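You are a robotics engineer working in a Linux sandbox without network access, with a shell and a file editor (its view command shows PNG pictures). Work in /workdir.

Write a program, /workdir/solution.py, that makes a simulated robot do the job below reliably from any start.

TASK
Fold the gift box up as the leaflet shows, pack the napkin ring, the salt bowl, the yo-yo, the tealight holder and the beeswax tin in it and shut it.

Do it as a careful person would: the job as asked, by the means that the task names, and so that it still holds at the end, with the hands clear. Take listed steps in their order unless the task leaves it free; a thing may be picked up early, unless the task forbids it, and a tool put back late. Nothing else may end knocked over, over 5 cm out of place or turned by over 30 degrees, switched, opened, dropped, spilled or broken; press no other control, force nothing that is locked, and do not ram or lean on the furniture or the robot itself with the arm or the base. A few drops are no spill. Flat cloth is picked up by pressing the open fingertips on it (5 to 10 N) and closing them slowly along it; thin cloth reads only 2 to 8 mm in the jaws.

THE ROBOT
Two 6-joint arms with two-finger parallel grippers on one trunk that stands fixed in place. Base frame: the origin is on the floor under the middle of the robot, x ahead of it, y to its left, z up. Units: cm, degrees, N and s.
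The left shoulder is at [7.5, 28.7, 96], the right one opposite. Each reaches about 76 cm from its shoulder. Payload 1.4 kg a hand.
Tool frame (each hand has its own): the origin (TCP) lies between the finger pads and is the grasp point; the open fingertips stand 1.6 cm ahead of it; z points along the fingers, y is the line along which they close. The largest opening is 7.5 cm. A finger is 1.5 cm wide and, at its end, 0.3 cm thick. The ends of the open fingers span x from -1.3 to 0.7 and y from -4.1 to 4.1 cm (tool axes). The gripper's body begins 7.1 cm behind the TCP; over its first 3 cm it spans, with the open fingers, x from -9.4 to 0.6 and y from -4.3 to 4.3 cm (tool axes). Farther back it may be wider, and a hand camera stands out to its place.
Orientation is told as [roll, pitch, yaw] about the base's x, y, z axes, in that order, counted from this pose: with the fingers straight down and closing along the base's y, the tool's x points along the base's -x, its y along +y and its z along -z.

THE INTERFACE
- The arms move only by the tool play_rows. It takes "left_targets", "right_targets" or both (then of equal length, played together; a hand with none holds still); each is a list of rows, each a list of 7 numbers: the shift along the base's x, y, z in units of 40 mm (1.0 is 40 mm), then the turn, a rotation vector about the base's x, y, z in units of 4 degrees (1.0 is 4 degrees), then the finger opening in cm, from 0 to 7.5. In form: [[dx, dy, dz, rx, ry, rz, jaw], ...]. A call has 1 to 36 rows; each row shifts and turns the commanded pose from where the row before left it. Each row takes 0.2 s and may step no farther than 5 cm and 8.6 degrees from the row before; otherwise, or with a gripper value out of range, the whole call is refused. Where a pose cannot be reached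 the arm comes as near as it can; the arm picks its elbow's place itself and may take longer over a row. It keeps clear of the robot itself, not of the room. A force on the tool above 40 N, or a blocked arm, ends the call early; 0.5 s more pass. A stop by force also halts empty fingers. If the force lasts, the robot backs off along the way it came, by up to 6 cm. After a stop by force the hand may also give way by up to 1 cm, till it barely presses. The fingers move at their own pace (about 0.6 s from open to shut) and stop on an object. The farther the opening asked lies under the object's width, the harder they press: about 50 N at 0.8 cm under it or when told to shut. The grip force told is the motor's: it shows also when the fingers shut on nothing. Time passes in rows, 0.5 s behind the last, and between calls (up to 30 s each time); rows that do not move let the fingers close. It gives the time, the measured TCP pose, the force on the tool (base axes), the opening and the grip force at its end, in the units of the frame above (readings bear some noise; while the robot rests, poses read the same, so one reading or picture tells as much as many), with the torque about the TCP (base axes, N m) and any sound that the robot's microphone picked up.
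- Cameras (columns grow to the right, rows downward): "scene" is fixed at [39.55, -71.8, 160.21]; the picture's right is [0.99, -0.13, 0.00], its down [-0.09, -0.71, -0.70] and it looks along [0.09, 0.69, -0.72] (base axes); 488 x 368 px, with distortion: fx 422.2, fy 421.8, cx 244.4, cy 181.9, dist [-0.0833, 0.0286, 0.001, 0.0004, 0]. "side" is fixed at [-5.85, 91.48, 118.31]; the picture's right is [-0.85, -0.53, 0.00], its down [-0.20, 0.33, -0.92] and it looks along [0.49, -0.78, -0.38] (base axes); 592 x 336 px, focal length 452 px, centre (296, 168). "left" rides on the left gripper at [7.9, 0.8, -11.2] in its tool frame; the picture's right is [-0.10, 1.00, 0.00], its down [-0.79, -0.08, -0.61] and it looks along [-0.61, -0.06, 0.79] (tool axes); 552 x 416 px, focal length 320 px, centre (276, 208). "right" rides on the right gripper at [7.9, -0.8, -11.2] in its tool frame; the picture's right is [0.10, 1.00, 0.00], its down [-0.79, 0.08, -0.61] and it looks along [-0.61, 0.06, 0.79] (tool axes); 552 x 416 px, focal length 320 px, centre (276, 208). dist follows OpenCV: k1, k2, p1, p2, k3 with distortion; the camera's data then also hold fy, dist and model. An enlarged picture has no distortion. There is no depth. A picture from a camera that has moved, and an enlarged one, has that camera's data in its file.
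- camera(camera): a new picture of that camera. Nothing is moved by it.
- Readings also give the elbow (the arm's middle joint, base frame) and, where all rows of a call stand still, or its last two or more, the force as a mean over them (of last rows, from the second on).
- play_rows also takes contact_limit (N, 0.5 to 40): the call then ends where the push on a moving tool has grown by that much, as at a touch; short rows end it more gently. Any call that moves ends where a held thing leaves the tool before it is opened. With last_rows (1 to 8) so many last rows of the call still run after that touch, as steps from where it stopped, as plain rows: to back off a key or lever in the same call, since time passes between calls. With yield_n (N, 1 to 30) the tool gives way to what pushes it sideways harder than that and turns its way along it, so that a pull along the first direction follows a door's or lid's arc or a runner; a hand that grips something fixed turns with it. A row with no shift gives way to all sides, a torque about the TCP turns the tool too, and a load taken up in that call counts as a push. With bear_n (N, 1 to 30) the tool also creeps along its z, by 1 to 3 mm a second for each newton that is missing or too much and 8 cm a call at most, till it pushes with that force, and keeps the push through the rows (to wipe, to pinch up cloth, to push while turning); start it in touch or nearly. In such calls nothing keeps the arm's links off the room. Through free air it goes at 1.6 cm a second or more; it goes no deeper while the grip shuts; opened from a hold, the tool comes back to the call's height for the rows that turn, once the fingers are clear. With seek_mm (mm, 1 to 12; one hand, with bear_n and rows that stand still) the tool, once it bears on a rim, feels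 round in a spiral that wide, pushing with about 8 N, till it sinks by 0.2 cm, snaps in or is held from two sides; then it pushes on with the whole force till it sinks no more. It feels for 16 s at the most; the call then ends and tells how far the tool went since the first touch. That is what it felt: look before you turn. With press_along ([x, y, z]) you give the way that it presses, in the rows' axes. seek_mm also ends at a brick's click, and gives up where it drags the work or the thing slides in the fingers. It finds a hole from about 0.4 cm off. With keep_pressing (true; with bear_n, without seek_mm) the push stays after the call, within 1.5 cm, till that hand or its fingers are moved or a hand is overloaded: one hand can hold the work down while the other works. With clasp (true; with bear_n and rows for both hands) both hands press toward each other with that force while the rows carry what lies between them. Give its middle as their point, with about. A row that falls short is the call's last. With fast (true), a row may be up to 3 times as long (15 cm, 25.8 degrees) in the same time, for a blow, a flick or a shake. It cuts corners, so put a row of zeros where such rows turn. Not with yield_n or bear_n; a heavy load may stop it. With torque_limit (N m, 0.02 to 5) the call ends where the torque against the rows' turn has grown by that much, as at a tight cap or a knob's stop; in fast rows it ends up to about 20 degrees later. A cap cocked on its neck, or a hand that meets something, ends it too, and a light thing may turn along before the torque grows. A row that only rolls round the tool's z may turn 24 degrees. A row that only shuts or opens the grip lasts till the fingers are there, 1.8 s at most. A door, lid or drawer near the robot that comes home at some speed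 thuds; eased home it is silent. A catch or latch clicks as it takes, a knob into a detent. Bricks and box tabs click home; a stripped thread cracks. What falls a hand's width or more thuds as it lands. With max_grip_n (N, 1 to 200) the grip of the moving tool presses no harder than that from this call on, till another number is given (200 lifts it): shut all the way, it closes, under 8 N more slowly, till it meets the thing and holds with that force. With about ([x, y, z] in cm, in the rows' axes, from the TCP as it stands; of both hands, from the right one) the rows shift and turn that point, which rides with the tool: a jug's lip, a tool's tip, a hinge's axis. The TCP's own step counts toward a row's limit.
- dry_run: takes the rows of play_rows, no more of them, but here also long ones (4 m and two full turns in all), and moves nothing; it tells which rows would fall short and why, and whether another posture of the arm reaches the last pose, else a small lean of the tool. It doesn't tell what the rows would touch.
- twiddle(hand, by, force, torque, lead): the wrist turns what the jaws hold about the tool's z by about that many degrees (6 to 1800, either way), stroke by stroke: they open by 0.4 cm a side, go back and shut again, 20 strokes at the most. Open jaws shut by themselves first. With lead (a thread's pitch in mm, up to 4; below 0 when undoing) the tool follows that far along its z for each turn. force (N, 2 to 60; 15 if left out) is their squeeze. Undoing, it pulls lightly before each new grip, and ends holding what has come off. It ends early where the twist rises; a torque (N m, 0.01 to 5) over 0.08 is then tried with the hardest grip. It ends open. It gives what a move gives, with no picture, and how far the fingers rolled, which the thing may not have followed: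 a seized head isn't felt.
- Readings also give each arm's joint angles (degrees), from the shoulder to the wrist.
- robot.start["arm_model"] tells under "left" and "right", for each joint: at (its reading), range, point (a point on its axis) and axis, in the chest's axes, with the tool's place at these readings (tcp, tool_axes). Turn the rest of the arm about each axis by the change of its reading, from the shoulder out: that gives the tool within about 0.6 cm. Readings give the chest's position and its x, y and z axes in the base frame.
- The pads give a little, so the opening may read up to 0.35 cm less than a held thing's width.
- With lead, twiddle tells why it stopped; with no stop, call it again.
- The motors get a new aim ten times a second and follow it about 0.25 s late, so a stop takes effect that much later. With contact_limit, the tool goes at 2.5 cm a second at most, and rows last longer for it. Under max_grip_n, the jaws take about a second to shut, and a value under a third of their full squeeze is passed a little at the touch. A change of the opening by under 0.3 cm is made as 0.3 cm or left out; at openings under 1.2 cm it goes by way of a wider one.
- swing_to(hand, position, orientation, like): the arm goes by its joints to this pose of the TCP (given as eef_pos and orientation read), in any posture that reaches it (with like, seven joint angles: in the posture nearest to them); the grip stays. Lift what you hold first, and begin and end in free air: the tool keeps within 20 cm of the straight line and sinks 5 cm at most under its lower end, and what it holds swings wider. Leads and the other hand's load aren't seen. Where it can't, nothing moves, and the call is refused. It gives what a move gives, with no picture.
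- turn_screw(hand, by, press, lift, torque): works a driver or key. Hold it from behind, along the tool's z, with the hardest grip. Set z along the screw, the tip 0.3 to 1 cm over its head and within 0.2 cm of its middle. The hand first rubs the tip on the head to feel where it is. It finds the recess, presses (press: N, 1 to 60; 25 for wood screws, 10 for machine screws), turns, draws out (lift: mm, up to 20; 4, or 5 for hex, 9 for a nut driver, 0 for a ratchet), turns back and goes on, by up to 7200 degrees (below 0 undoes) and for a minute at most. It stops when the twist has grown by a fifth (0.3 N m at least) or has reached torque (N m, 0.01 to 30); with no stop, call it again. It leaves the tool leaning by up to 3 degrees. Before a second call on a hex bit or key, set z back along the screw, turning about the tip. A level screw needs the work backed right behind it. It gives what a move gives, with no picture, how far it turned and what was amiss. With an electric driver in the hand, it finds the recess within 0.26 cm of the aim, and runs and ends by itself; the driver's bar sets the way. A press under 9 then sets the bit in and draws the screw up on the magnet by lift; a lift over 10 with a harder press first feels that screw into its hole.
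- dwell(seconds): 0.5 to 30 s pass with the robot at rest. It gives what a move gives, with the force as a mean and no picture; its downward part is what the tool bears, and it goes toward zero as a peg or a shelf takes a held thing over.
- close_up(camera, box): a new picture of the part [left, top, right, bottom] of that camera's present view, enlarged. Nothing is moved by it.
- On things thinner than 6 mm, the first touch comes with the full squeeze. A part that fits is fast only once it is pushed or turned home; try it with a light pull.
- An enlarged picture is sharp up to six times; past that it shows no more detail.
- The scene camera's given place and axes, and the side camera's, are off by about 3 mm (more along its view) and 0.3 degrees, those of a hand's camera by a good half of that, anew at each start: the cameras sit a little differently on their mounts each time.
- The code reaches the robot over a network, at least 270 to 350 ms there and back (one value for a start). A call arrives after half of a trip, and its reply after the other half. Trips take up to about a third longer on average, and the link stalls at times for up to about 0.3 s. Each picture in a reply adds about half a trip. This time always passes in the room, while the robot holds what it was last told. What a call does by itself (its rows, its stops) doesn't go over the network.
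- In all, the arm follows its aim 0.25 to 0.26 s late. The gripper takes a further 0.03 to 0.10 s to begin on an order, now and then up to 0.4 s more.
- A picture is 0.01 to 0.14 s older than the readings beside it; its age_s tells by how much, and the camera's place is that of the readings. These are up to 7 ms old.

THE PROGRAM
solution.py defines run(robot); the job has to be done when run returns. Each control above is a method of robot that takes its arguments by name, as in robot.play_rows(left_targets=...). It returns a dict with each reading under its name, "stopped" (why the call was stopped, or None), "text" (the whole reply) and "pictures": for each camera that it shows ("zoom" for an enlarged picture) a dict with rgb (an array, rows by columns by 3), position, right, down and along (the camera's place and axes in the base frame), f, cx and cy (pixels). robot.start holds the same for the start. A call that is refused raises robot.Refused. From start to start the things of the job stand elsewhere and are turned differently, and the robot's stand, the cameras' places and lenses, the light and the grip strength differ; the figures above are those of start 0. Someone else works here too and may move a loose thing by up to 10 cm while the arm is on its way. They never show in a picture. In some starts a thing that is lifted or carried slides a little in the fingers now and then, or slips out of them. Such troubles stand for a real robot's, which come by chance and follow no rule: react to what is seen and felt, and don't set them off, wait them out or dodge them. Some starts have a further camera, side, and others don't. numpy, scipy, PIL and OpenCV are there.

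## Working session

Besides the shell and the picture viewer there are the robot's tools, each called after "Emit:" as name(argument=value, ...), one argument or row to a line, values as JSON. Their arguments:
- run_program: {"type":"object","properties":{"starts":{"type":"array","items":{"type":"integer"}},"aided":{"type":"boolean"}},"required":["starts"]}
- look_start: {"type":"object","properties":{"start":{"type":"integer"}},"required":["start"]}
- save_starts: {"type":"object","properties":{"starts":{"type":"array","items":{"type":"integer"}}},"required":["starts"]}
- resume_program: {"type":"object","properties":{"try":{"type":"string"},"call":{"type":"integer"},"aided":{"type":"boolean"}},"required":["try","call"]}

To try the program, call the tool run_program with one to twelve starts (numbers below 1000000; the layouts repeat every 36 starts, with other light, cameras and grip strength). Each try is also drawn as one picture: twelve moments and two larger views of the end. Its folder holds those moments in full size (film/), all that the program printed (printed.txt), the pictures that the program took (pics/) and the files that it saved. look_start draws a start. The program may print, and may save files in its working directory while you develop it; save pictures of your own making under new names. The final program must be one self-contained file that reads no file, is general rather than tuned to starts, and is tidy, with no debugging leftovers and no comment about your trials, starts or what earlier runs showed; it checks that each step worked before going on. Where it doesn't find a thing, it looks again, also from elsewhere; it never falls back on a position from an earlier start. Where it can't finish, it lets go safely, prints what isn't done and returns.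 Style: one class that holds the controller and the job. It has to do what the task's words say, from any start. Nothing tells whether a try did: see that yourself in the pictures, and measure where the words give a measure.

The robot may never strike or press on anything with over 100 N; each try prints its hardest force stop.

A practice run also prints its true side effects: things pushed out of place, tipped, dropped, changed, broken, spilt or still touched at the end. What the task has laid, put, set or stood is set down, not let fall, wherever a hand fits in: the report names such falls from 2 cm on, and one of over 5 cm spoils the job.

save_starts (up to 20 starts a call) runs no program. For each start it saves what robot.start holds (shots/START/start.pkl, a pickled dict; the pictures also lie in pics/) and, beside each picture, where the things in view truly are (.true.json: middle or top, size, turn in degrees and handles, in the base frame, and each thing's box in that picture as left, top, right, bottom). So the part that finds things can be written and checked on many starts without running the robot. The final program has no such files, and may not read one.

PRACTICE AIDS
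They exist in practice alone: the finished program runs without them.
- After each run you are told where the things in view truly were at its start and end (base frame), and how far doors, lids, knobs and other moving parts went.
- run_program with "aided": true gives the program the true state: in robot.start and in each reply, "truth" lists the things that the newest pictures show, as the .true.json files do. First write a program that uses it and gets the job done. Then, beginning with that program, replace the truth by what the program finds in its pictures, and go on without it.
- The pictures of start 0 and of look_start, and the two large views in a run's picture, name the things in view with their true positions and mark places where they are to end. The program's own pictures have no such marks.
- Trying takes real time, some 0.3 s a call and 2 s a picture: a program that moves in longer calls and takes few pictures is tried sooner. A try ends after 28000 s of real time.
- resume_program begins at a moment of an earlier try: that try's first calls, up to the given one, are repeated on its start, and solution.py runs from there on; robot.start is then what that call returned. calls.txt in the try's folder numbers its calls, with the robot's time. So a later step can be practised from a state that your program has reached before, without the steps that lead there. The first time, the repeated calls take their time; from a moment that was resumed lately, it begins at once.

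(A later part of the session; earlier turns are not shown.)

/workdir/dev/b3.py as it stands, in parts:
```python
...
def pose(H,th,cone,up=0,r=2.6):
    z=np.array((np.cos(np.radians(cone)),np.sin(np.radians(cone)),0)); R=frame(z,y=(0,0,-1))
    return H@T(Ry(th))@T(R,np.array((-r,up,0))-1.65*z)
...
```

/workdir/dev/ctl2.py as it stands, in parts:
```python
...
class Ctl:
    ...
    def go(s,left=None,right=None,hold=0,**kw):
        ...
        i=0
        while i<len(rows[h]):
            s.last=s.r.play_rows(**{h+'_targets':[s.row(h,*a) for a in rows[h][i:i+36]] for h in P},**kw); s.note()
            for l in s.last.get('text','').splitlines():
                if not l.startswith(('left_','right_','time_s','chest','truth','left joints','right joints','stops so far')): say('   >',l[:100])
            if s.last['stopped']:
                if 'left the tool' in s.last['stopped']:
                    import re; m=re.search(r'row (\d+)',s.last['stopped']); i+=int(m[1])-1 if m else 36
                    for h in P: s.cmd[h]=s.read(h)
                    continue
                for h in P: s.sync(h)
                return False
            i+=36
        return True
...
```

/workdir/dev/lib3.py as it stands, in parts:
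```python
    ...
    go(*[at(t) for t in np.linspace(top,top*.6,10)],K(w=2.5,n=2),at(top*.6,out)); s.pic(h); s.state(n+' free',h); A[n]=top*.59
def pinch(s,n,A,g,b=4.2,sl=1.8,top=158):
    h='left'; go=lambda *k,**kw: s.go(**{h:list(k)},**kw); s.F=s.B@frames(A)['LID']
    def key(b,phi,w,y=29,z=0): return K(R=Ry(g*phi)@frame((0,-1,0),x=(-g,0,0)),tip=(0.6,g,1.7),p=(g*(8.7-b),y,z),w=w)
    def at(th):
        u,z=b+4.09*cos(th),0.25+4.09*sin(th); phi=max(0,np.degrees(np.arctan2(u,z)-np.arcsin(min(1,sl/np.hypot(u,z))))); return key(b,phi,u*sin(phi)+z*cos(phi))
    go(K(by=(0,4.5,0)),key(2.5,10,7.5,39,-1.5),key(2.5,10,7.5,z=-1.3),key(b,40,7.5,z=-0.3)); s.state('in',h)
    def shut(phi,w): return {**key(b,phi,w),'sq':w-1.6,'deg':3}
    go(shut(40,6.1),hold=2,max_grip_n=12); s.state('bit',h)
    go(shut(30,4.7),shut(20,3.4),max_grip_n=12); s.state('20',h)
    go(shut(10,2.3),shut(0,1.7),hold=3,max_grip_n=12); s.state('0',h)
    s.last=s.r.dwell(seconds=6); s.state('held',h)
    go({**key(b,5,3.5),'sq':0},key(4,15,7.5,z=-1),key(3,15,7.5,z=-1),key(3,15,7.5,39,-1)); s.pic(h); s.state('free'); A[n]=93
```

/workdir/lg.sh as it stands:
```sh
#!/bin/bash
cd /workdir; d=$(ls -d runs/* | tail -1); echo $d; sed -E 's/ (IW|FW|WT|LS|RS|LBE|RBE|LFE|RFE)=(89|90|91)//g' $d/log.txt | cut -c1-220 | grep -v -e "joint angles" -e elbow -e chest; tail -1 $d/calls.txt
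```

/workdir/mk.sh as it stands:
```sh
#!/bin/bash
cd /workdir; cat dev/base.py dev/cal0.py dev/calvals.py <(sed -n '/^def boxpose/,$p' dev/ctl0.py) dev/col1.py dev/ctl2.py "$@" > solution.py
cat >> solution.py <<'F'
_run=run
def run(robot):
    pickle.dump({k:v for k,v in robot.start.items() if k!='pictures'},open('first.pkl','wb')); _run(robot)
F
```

Emit:
resume_program(
  try="053_start7",
  call=154,
  aided=true,
)

```text
start 7: the program ran to its end; ended at 752 s after 94 calls; force stops 0; side effects: none; picture: runs/068_start7/film.png
truly, at the start (base frame, cm): gift box middle [42.7, 7.7, 74.1], turned 23.0 degrees; napkin ring middle [27.1, -15.5, 75.2], turned 51.0 degrees; gift box inside top [42.7, 7.9, 74.3], turned 23.0 degrees; salt bowl middle [35.4, -21.7, 75.2], turned -157.0 degrees; yo-yo middle [56.1, -23.1, 75.2], turned 11.0 degrees; tealight holder middle [25.9, -23.5, 75.2], turned -94.0 degrees; beeswax tin middle [42.2, -41.3, 75.0], turned 75.0 degrees; gift box left side middle [32.1, 3.1, 74.1], turned to 0.0 degrees (shut 90.0, open 0.0); gift box left front ear middle [37.0, -8.1, 74.1], turned to -0.0 degrees (shut 90.0, open 0.0); gift box left back ear middle [27.3, 14.2, 74.1], turned to 0.0 degrees (shut 90.0, open 0.0); gift box front wall middle [47.6, -3.4, 74.1], turned to -0.0 degrees (shut 90.0, open 0.0); gift box back wall middle [37.9, 18.8, 74.1], turned to -0.0 degrees (shut 90.0, open 0.0); gift box wall top middle [48.7, -6.0, 74.1], turned to -0.0 degrees (shut 90.0, open 0.0); gift box inner wall middle [49.8, -8.5, 74.1], turned to 0.0 degrees (shut 90.0, open 0.0); gift box left lid wing middle [23.5, 25.6, 74.1], turned to 0.0 degrees (shut 90.0, open 0.0); gift box right side middle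 [53.4, 12.3, 74.1], turned to 0.0 degrees (shut 90.0, open 0.0)
truly, at the end (base frame, cm): gift box middle [40.6, 1.2, 74.1], turned 14.0 degrees; napkin ring middle [27.1, -15.5, 75.2], turned 51.0 degrees; gift box inside top [40.5, 1.3, 74.3], turned 14.0 degrees; salt bowl middle [35.4, -21.5, 75.2], turned -158.0 degrees; yo-yo middle [56.1, -23.1, 75.2], turned 11.0 degrees; tealight holder middle [25.9, -23.5, 75.2], turned -94.0 degrees; beeswax tin middle [42.2, -41.3, 75.0], turned 75.0 degrees; gift box lid flap middle [34.3, 25.6, 92.2], turned to 70.6 degrees (shut 90.0, open 0.0); gift box lid middle [35.6, 20.4, 83.8], turned to 9.7 degrees (shut 90.0, open 0.0); gift box left lid wing middle [27.3, 17.1, 85.3], turned to 82.9 degrees (shut 90.0, open 0.0); gift box right lid wing middle [44.2, 21.4, 85.3], turned to 93.9 degrees (shut 90.0, open 0.0); gift box right back ear middle [44.5, 11.8, 76.6], turned to 90.0 degrees (shut 90.0, open 0.0); gift box right side middle [49.5, 3.4, 76.6], turned to 89.2 degrees (shut 90.0, open 0.0); gift box back wall middle [37.7, 12.4, 75.6], turned to 37.0 degrees (shut 90.0, open 0.0); gift box left back ear middle [32.1, 8.6, 76.6], turned to 90.9 degrees (shut 90.0, open 0.0); gift box wall top middle [42.9, -7.9, 79.1], turned to 88.1 degrees (shut 90.0, open 0.0)
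truly, parts that move: gift box left side turns from 90 (shut) to 0 (open) degrees: 0 at the start, 0 to 90.5 on the way, 90.4 at the end; gift box left front ear turns from 90 (shut) to 0 (open) degrees: -0 at the start, -0 to 89.6 on the way, 89.6 at the end; gift box left back ear turns from 90 (shut) to 0 (open) degrees: 0 at the start, 0 to 90.9 on the way, 90.9 at the end; gift box front wall turns from 90 (shut) to 0 (open) degrees: -0 at the start, -0 to 90 on the way, 89.4 at the end; gift box back wall turns from 90 (shut) to 0 (open) degrees: -0 at the start, -0 to 37 on the way, 37 at the end; gift box wall top turns from 90 (shut) to 0 (open) degrees: -0 at the start, -0 to 89.6 on the way, 88.1 at the end; gift box inner wall turns from 90 (shut) to 0 (open) degrees: 0 at the start, 0 to 91.5 on the way, 91.1 at the end; gift box left lid wing turns from 90 (shut) to 0 (open) degrees: 0 at the start, 0 to 140.4 on the way, 82.9 at the end
```

```bash
cd /workdir && ./lg.sh | grep -v -e roll -e grip -e TIGHT -e held| cut -c1-130
```

```text
runs/068_start7
[('gift box lid', [27.9, 9.8, 95.9])] [28.08  9.43 96.07]
LW free box-0.3,-2.0,-1 tilt 30 LW=83 LID=-2 l[-8.8 30.  15.2] dR[0 0 0] w2.46 g0 F[ 1 -2  0]
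in box-0.3,-2.0,-1 tilt 30 LW=83 LID=-2 l[-4.5 29.  -0.2] dR[0 0 0] w7.48 g0 F[-1  0  1]
bit box-0.3,-2.0,-1 tilt 30 LW=85 LID=-2 l[-4.4 29.1  0. ] dR[0 1 0] w6.13 g8 F[-2  1  2]
20 box-0.3,-2.0,-1 tilt 30 LW=120 FL=-6 LID=-3 l[-4.4 29.  -0.4] dR[0 1 0] w4.19 g9 F[-3  1  1]
0 box-0.3,-2.0,-1 tilt 30 LW=130 FL=-5 LID=-3 l[-4.6 29.  -0.8] dR[0 0 0] w3.4 g10 F[ 0  0 -1]
free box-0.3,-2.0,-1 tilt 30 LW=83 LID=-2
RW free box-0.3,-2.1,-1 tilt 30 RW=82 LID=-2 l[ 8.8 30.  15.2] dR[0 0 0] w2.51 g0 F[-1 -1 -2]
in box-0.3,-2.1,-1 tilt 30 RW=82 LID=-2 LW=83 l[ 4.5 29.1 -0.2] dR[0 0 0] w7.51 g0 F[0 1 0]
bit box-0.3,-2.1,-1 tilt 30 RW=83 LID=-2 LW=83 l[ 4.5 29.  -0. ] dR[0 0 0] w6.1 g6 F[-2  1  0]
20 box-0.3,-2.1,-1 tilt 29 RW=118 LW=83 l[ 4.6 29.  -0.2] dR[-1 -1  0] w4.21 g9 F[ 0  3 -1]
0 box-0.4,-2.1,-1 tilt 29 RW=157 LID=-2 LW=83 l[ 4.4 29.  -0.2] dR[ 0 -1  0] w1.84 g3 F[0 1 0]
free box-0.4,-2.1,-1 tilt 29 RW=94 LID=-2
FL free box-0.6,-0.5,-2 tilt 1 IW=92 FL=71 RW=94 LW=83 l[ 1.1 27.7 18.8] dR[0 0 0] w2.54 g0 F[ 0  0 -1]
creased box-0.1,-0.5,0 tilt 1 IW=92 LID=26 FL=71 RW=94 LW=83 l[-0.  14.8 15.9] dR[1 0 0] w0.0 g27 F[-1  2  0]
free box0.3,0.6,-1 FL=71 LID=10 WT=88 LW=83 RW=94
napkin ring box0.0,-0.0,-0 FL=71 LID=10 LW=83 RW=94 BW=37 WT=88 r[-1.4  0.5  2.7] dR[ 1  2 -1] w3.56 g0 F[ 0  0 -1]
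[('napkin ring', array([-17.13, -12.86,   1.2 ]))]
tealight holder box0.0,-0.0,-0 FL=71 LID=10 LW=83 RW=94 BW=37 r[-1.4  0.5  2.7] dR[ 2  0 -2] w4.35 g0 F[ 0  0 -1]
[('tealight holder', array([-20.26, -20.32,   1.2 ]))]
yo-yo box0.0,0.0,-0 FL=71 LID=10 LW=83 RW=94 BW=37 WT=88 r[-1.2  0.4  2.6] dR[ 3  0 -1] w4.16 g0 F[0 0 0]
[('yo-yo', array([  9.12, -27.33,   1.2 ]))]
salt bowl box0.0,0.0,-0 FL=71 LID=10 LW=83 RW=94 WT=88 BW=37 r[-1.4  0.4  2.7] dR[ 3  1 -1] w4.35 g0 F[0 0 0]
[('salt bowl', array([-10.55, -20.71,   1.2 ]))]
beeswax tin box0.0,-0.0,0 FL=71 LID=10 LW=83 RW=94 BW=37 r[-1.2  0.6  2.7] dR[ 3 -1 -1] w3.75 g0 F[ 0 -1  0]
[('beeswax tin', array([ -8.81, -41.57,   1.  ]))]
packed box0.0,0.0,0 FL=71 LID=10 LW=83 RW=94 BW=37 WT=88
248 751.8 s camera
```

```bash
cd /workdir && grep -c "left the tool" runs/068_start7/log.txt
sed -i 's/for h in P: s.cmd\[h\]=s.read(h)/for g in HANDS: s.cmd[g]=s.read(g)/; s/                for h in P: s.sync(h)/                for g in HANDS: s.cmd[g]=s.read(g)\n&/' dev/ctl2.py
sed -i 's/R=Ry(g\*phi)@frame((0,-1,0),x=(-g,0,0))/R=Ry(g*phi)@frame((-g*sin(20),-cos(20),0),x=(-g,0,0))/; s/b=4.2,sl/b=4.3,sl/; s/,39,-1.5)/,38.5,-1.5)/' dev/lib3.py
./mk.sh dev/lib2.py dev/box0.py dev/lib3.py dev/f16.py; python3 mock.py 7 56 | grep -e mock -e LIMIT -e TIGHT; grep TIGHT /tmp/mock/log.txt
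```

```text
1
   TIGHT joint/body/table/arms [ 1.2  1.1 14.6 14.8] [ 72. -10.  83.  
   TIGHT joint/body/table/arms [-7.8  7.6 14.6 25.3] [ 3.  6. 73. 88. 
   TIGHT joint/body/table/arms [-5.6 13.1 14.6 24.6] [-4.  2. 84. 88. 
   TIGHT joint/body/table/arms [32.9  0.3  7.6 40.8] 
mock ok 93 calls
   TIGHT joint/body/table/arms [ 1.2  1.1 14.6 14.8] [ 72. -10.  83.  87. 107. -30.]
   TIGHT joint/body/table/arms [-7.8  7.6 14.6 25.3] [ 3.  6. 73. 88. 58. 20.]
   TIGHT joint/body/table/arms [-5.6 13.1 14.6 24.6] [-4.  2. 84. 88. 50. 44.]
   TIGHT joint/body/table/arms [32.9  0.3  7.6 40.8] 
```

```bash
cd /workdir && sed -i 's/(-g\*sin(20),-cos(20),0)/(-g*sin(14-6*g),-cos(14-6*g),0)/' dev/lib3.py
./mk.sh dev/lib2.py dev/box0.py dev/lib3.py dev/f16.py; python3 mock.py 7 56 | grep -e mock -e LIMIT -e TIGHT
```

```text
   TIGHT joint/body/table/arms [ 1.2  1.1 14.6 14.8] [ 72. -10.  83.  
   TIGHT joint/body/table/arms [-0.4  7.3 14.6 25.3] [ 9. -1. 76. 88. 
   TIGHT joint/body/table/arms [ 1.4 14.2 14.6 24.6] [-0. -5. 87. 87. 
   TIGHT joint/body/table/arms [32.9  0.3  7.6 40.8] 
mock ok 93 calls
```

Emit:
resume_program(
  try="053_start7",
  call=154,
  aided=true,
)

```text
start 7: the program ran to its end; ended at 749 s after 94 calls; force stops 0; side effects: none; picture: runs/069_start7/film.png
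truly, at the start (base frame, cm): gift box middle [42.7, 7.7, 74.1], turned 23.0 degrees; napkin ring middle [27.1, -15.5, 75.2], turned 51.0 degrees; gift box inside top [42.7, 7.9, 74.3], turned 23.0 degrees; salt bowl middle [35.4, -21.7, 75.2], turned -157.0 degrees; yo-yo middle [56.1, -23.1, 75.2], turned 11.0 degrees; tealight holder middle [25.9, -23.5, 75.2], turned -94.0 degrees; beeswax tin middle [42.2, -41.3, 75.0], turned 75.0 degrees; gift box left side middle [32.1, 3.1, 74.1], turned to 0.0 degrees (shut 90.0, open 0.0); gift box left front ear middle [37.0, -8.1, 74.1], turned to -0.0 degrees (shut 90.0, open 0.0); gift box left back ear middle [27.3, 14.2, 74.1], turned to 0.0 degrees (shut 90.0, open 0.0); gift box front wall middle [47.6, -3.4, 74.1], turned to -0.0 degrees (shut 90.0, open 0.0); gift box back wall middle [37.9, 18.8, 74.1], turned to -0.0 degrees (shut 90.0, open 0.0); gift box wall top middle [48.7, -6.0, 74.1], turned to -0.0 degrees (shut 90.0, open 0.0); gift box inner wall middle [49.8, -8.5, 74.1], turned to 0.0 degrees (shut 90.0, open 0.0); gift box left lid wing middle [23.5, 25.6, 74.1], turned to 0.0 degrees (shut 90.0, open 0.0); gift box right side middle [53.4, 12.3, 74.1], turned to 0.0 degrees (shut 90.0, open 0.0)
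truly, at the end (base frame, cm): gift box middle [40.4, 0.5, 74.1], turned 14.0 degrees; napkin ring middle [41.3, 0.6, 75.5], turned 1.0 degrees; gift box inside top [40.4, 0.6, 74.3], turned 14.0 degrees; salt bowl middle [34.5, 2.8, 75.5], turned -159.0 degrees; yo-yo middle [46.5, -2.4, 75.5], turned 19.0 degrees; tealight holder middle [36.8, -4.9, 75.5], turned -75.0 degrees; beeswax tin middle [44.4, 5.3, 75.3], turned 107.0 degrees; gift box lid middle [35.6, 19.2, 84.3], turned to 9.4 degrees (shut 90.0, open 0.0); gift box lid flap middle [34.4, 23.9, 93.1], turned to 70.0 degrees (shut 90.0, open 0.0); gift box right side middle [49.3, 2.8, 76.6], turned to 89.2 degrees (shut 90.0, open 0.0); gift box right back ear middle [44.3, 11.1, 76.6], turned to 90.0 degrees (shut 90.0, open 0.0); gift box right lid wing middle [44.2, 20.1, 85.8], turned to 92.4 degrees (shut 90.0, open 0.0); gift box left lid wing middle [27.6, 15.8, 85.8], turned to 95.3 degrees (shut 90.0, open 0.0); gift box back wall middle [37.5, 11.6, 75.8], turned to 40.5 degrees (shut 90.0, open 0.0); gift box left back ear middle [31.9, 7.9, 76.6], turned to 90.9 degrees (shut 90.0, open 0.0); gift box wall top middle [42.7, -8.6, 79.1], turned to 88.0 degrees (shut 90.0, open 0.0)
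truly, parts that move: gift box left side turns from 90 (shut) to 0 (open) degrees: 0 at the start, 0 to 90.5 on the way, 90.4 at the end; gift box left front ear turns from 90 (shut) to 0 (open) degrees: -0 at the start, -0 to 89.6 on the way, 89.6 at the end; gift box left back ear turns from 90 (shut) to 0 (open) degrees: 0 at the start, 0 to 90.9 on the way, 90.9 at the end; gift box front wall turns from 90 (shut) to 0 (open) degrees: -0 at the start, -0 to 90.3 on the way, 89.4 at the end; gift box back wall turns from 90 (shut) to 0 (open) degrees: -0 at the start, -0 to 40.9 on the way, 40.5 at the end; gift box wall top turns from 90 (shut) to 0 (open) degrees: -0 at the start, -0 to 89.7 on the way, 88 at the end; gift box inner wall turns from 90 (shut) to 0 (open) degrees: 0 at the start, 0 to 91.6 on the way, 91.1 at the end; gift box left lid wing turns from 90 (shut) to 0 (open) degrees: 0 at the start, 0 to 159.6 on the way, 95.3 at the end
```

```bash
cd /workdir && ./lg.sh | grep -v -e roll -e grip -e TIGHT -e "^held" -e "r\[" -e "W free" | cut -c1-130
```

```text
runs/069_start7
[('gift box lid', [28.0, 9.8, 95.9])] [28.08  9.43 96.07]
in box-0.3,-2.0,-1 tilt 30 LW=83 LID=-2 l[-4.3 29.  -0.3] dR[0 0 0] w7.51 g0 F[ 0  1 -2]
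bit box-0.3,-2.0,-1 tilt 30 LW=85 LID=-3 l[-4.3 29.  -0.1] dR[-1  1  0] w6.18 g9 F[-3  2  1]
20 box-0.3,-2.0,-1 tilt 30 LW=122 LID=-3 l[-4.4 29.  -0.3] dR[-1  1  0] w4.13 g7 F[-3  3  1]
   > stopped in row 9 (left hand): the held thing left the tool; the commanded pose is now the measured o
0 box-0.3,-2.0,-1 tilt 29 LW=160 LID=-2 l[-4.6 28.9  0.1] dR[ 0  0 -1] w1.7 g2 F[-1  0 -1]
free box-0.2,-2.0,-1 tilt 29 LW=95
  travel need [-2.34  0.    0.    0.  ] 24
in box-0.2,-2.1,-1 tilt 29 RW=82 FL=-2 LID=-2 LW=95 l[ 4.3 29.1 -0.2] dR[0 0 0] w7.51 g0 F[1 1 1]
bit box-0.3,-2.0,-1 tilt 29 RW=86 LID=-2 LW=95 l[ 4.2 29.1  0. ] dR[0 0 0] w6.21 g7 F[ 0  2 -1]
20 box-0.4,-2.1,-1 tilt 29 IW=92 RW=113 FL=4 LID=-2 LW=95 l[ 4.5 29.  -0.4] dR[-1 -1  0] w4.48 g9 F[-3  0 -1]
0 box-0.3,-2.1,-1 tilt 29 IW=92 RW=144 FL=3 LID=-2 LW=95 l[ 4.4 29.  -0.3] dR[ 0 -1  0] w2.67 g8 F[-2  1 -1]
free box-0.3,-2.1,-1 tilt 29 IW=92 RW=92 LID=-2
FL free box0.4,-0.6,0 FL=70 RW=92 LW=95 l[ 0.9 27.6 18.6] dR[0 0 0] w2.54 g0 F[ 0  0 -2]
creased box-0.1,-0.6,-0 LID=24 FL=70 RW=92 LW=95 l[ 0.1 14.9 16. ] dR[0 0 0] w0.0 g26 F[-1  1  0]
free box-0.1,0.1,-0 WT=88 LID=10 FL=70 RW=92 LW=95
[('napkin ring', array([ 0.96, -0.13,  1.5 ]))]
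[('tealight holder', array([-4.79, -4.32,  1.5 ]))]
[('yo-yo', array([ 5.21, -4.44,  1.5 ]))]
[('salt bowl', array([-5.09,  3.62,  1.5 ]))]
[('beeswax tin', array([5.12, 3.54, 1.3 ]))]
packed box0.1,-0.1,0 LID=9 FL=70 RW=92 LW=95 BW=40 WT=88
248 748.4 s camera
```

```bash
cd /workdir && ls && ls dev && wc -l dev/*.py
```

```text
dev
lg.sh
mk.sh
mock.py
mont.py
pics
rect.py
runs
shots
showtruth.py
solution.py
start0
a1.py
a10.py
a2.py
a3.py
a4.py
a5.py
a6.py
a7.py
a8.py
a9.py
a9b.py
b1.py
b10.py
b11.py
b2.py
b3.py
b4.py
b5.py
b6.py
b7.py
b8.py
b9.py
base.py
box0.py
cal0.py
cal1.pkl
cal2.pkl
calvals.py
col0.py
col1.py
ctl0.py
ctl1.py
ctl2.py
dry1.pkl
dry2.pkl
dry3.pkl
e1.py
e10.py
e11.py
e12.py
e13.py
e14.py
e15.py
e16.py
e17.py
e2.py
e3.py
e4.py
e5.py
e6.py
e7.py
e8.py
e9.py
f1.py
f10.py
f11.py
f12.py
f13.py
f14.py
f15.py
f16.py
f2.py
f3.py
f4.py
f5.py
f6.py
f7.py
f8.py
f9.py
lay.py
lib2.py
lib3.py
srch.py
vis0.py
    10 dev/a1.py
    16 dev/a10.py
    24 dev/a2.py
    21 dev/a3.py
    20 dev/a4.py
    14 dev/a5.py
    13 dev/a6.py
    11 dev/a7.py
    14 dev/a8.py
    37 dev/a9.py
    38 dev/a9b.py
    16 dev/b1.py
    14 dev/b10.py
     6 dev/b11.py
    20 dev/b2.py
    23 dev/b3.py
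    18 dev/b4.py
     5 dev/b5.py
     7 dev/b6.py
    23 dev/b7.py
    15 dev/b8.py
     8 dev/b9.py
    61 dev/base.py
    28 dev/box0.py
    13 dev/cal0.py
     1 dev/calvals.py
    15 dev/col0.py
    20 dev/col1.py
    31 dev/ctl0.py
    63 dev/ctl1.py
    99 dev/ctl2.py
    21 dev/e1.py
    15 dev/e10.py
    33 dev/e11.py
    33 dev/e12.py
    31 dev/e13.py
    31 dev/e14.py
    21 dev/e15.py
    30 dev/e16.py
    13 dev/e17.py
    19 dev/e2.py
    12 dev/e3.py
     9 dev/e4.py
    19 dev/e5.py
    29 dev/e6.py
    21 dev/e7.py
    30 dev/e8.py
    32 dev/e9.py
    16 dev/f1.py
     9 dev/f10.py
     9 dev/f11.py
    18 dev/f12.py
     8 dev/f13.py
     9 dev/f14.py
     2 dev/f15.py
    26 dev/f16.py
    31 dev/f2.py
     4 dev/f3.py
     8 dev/f4.py
    17 dev/f5.py
    11 dev/f6.py
    11 dev/f7.py
     6 dev/f8.py
     9 dev/f9.py
    12 dev/lay.py
    53 dev/lib2.py
    60 dev/lib3.py
    22 dev/srch.py
    34 dev/vis0.py
  1478 total
```

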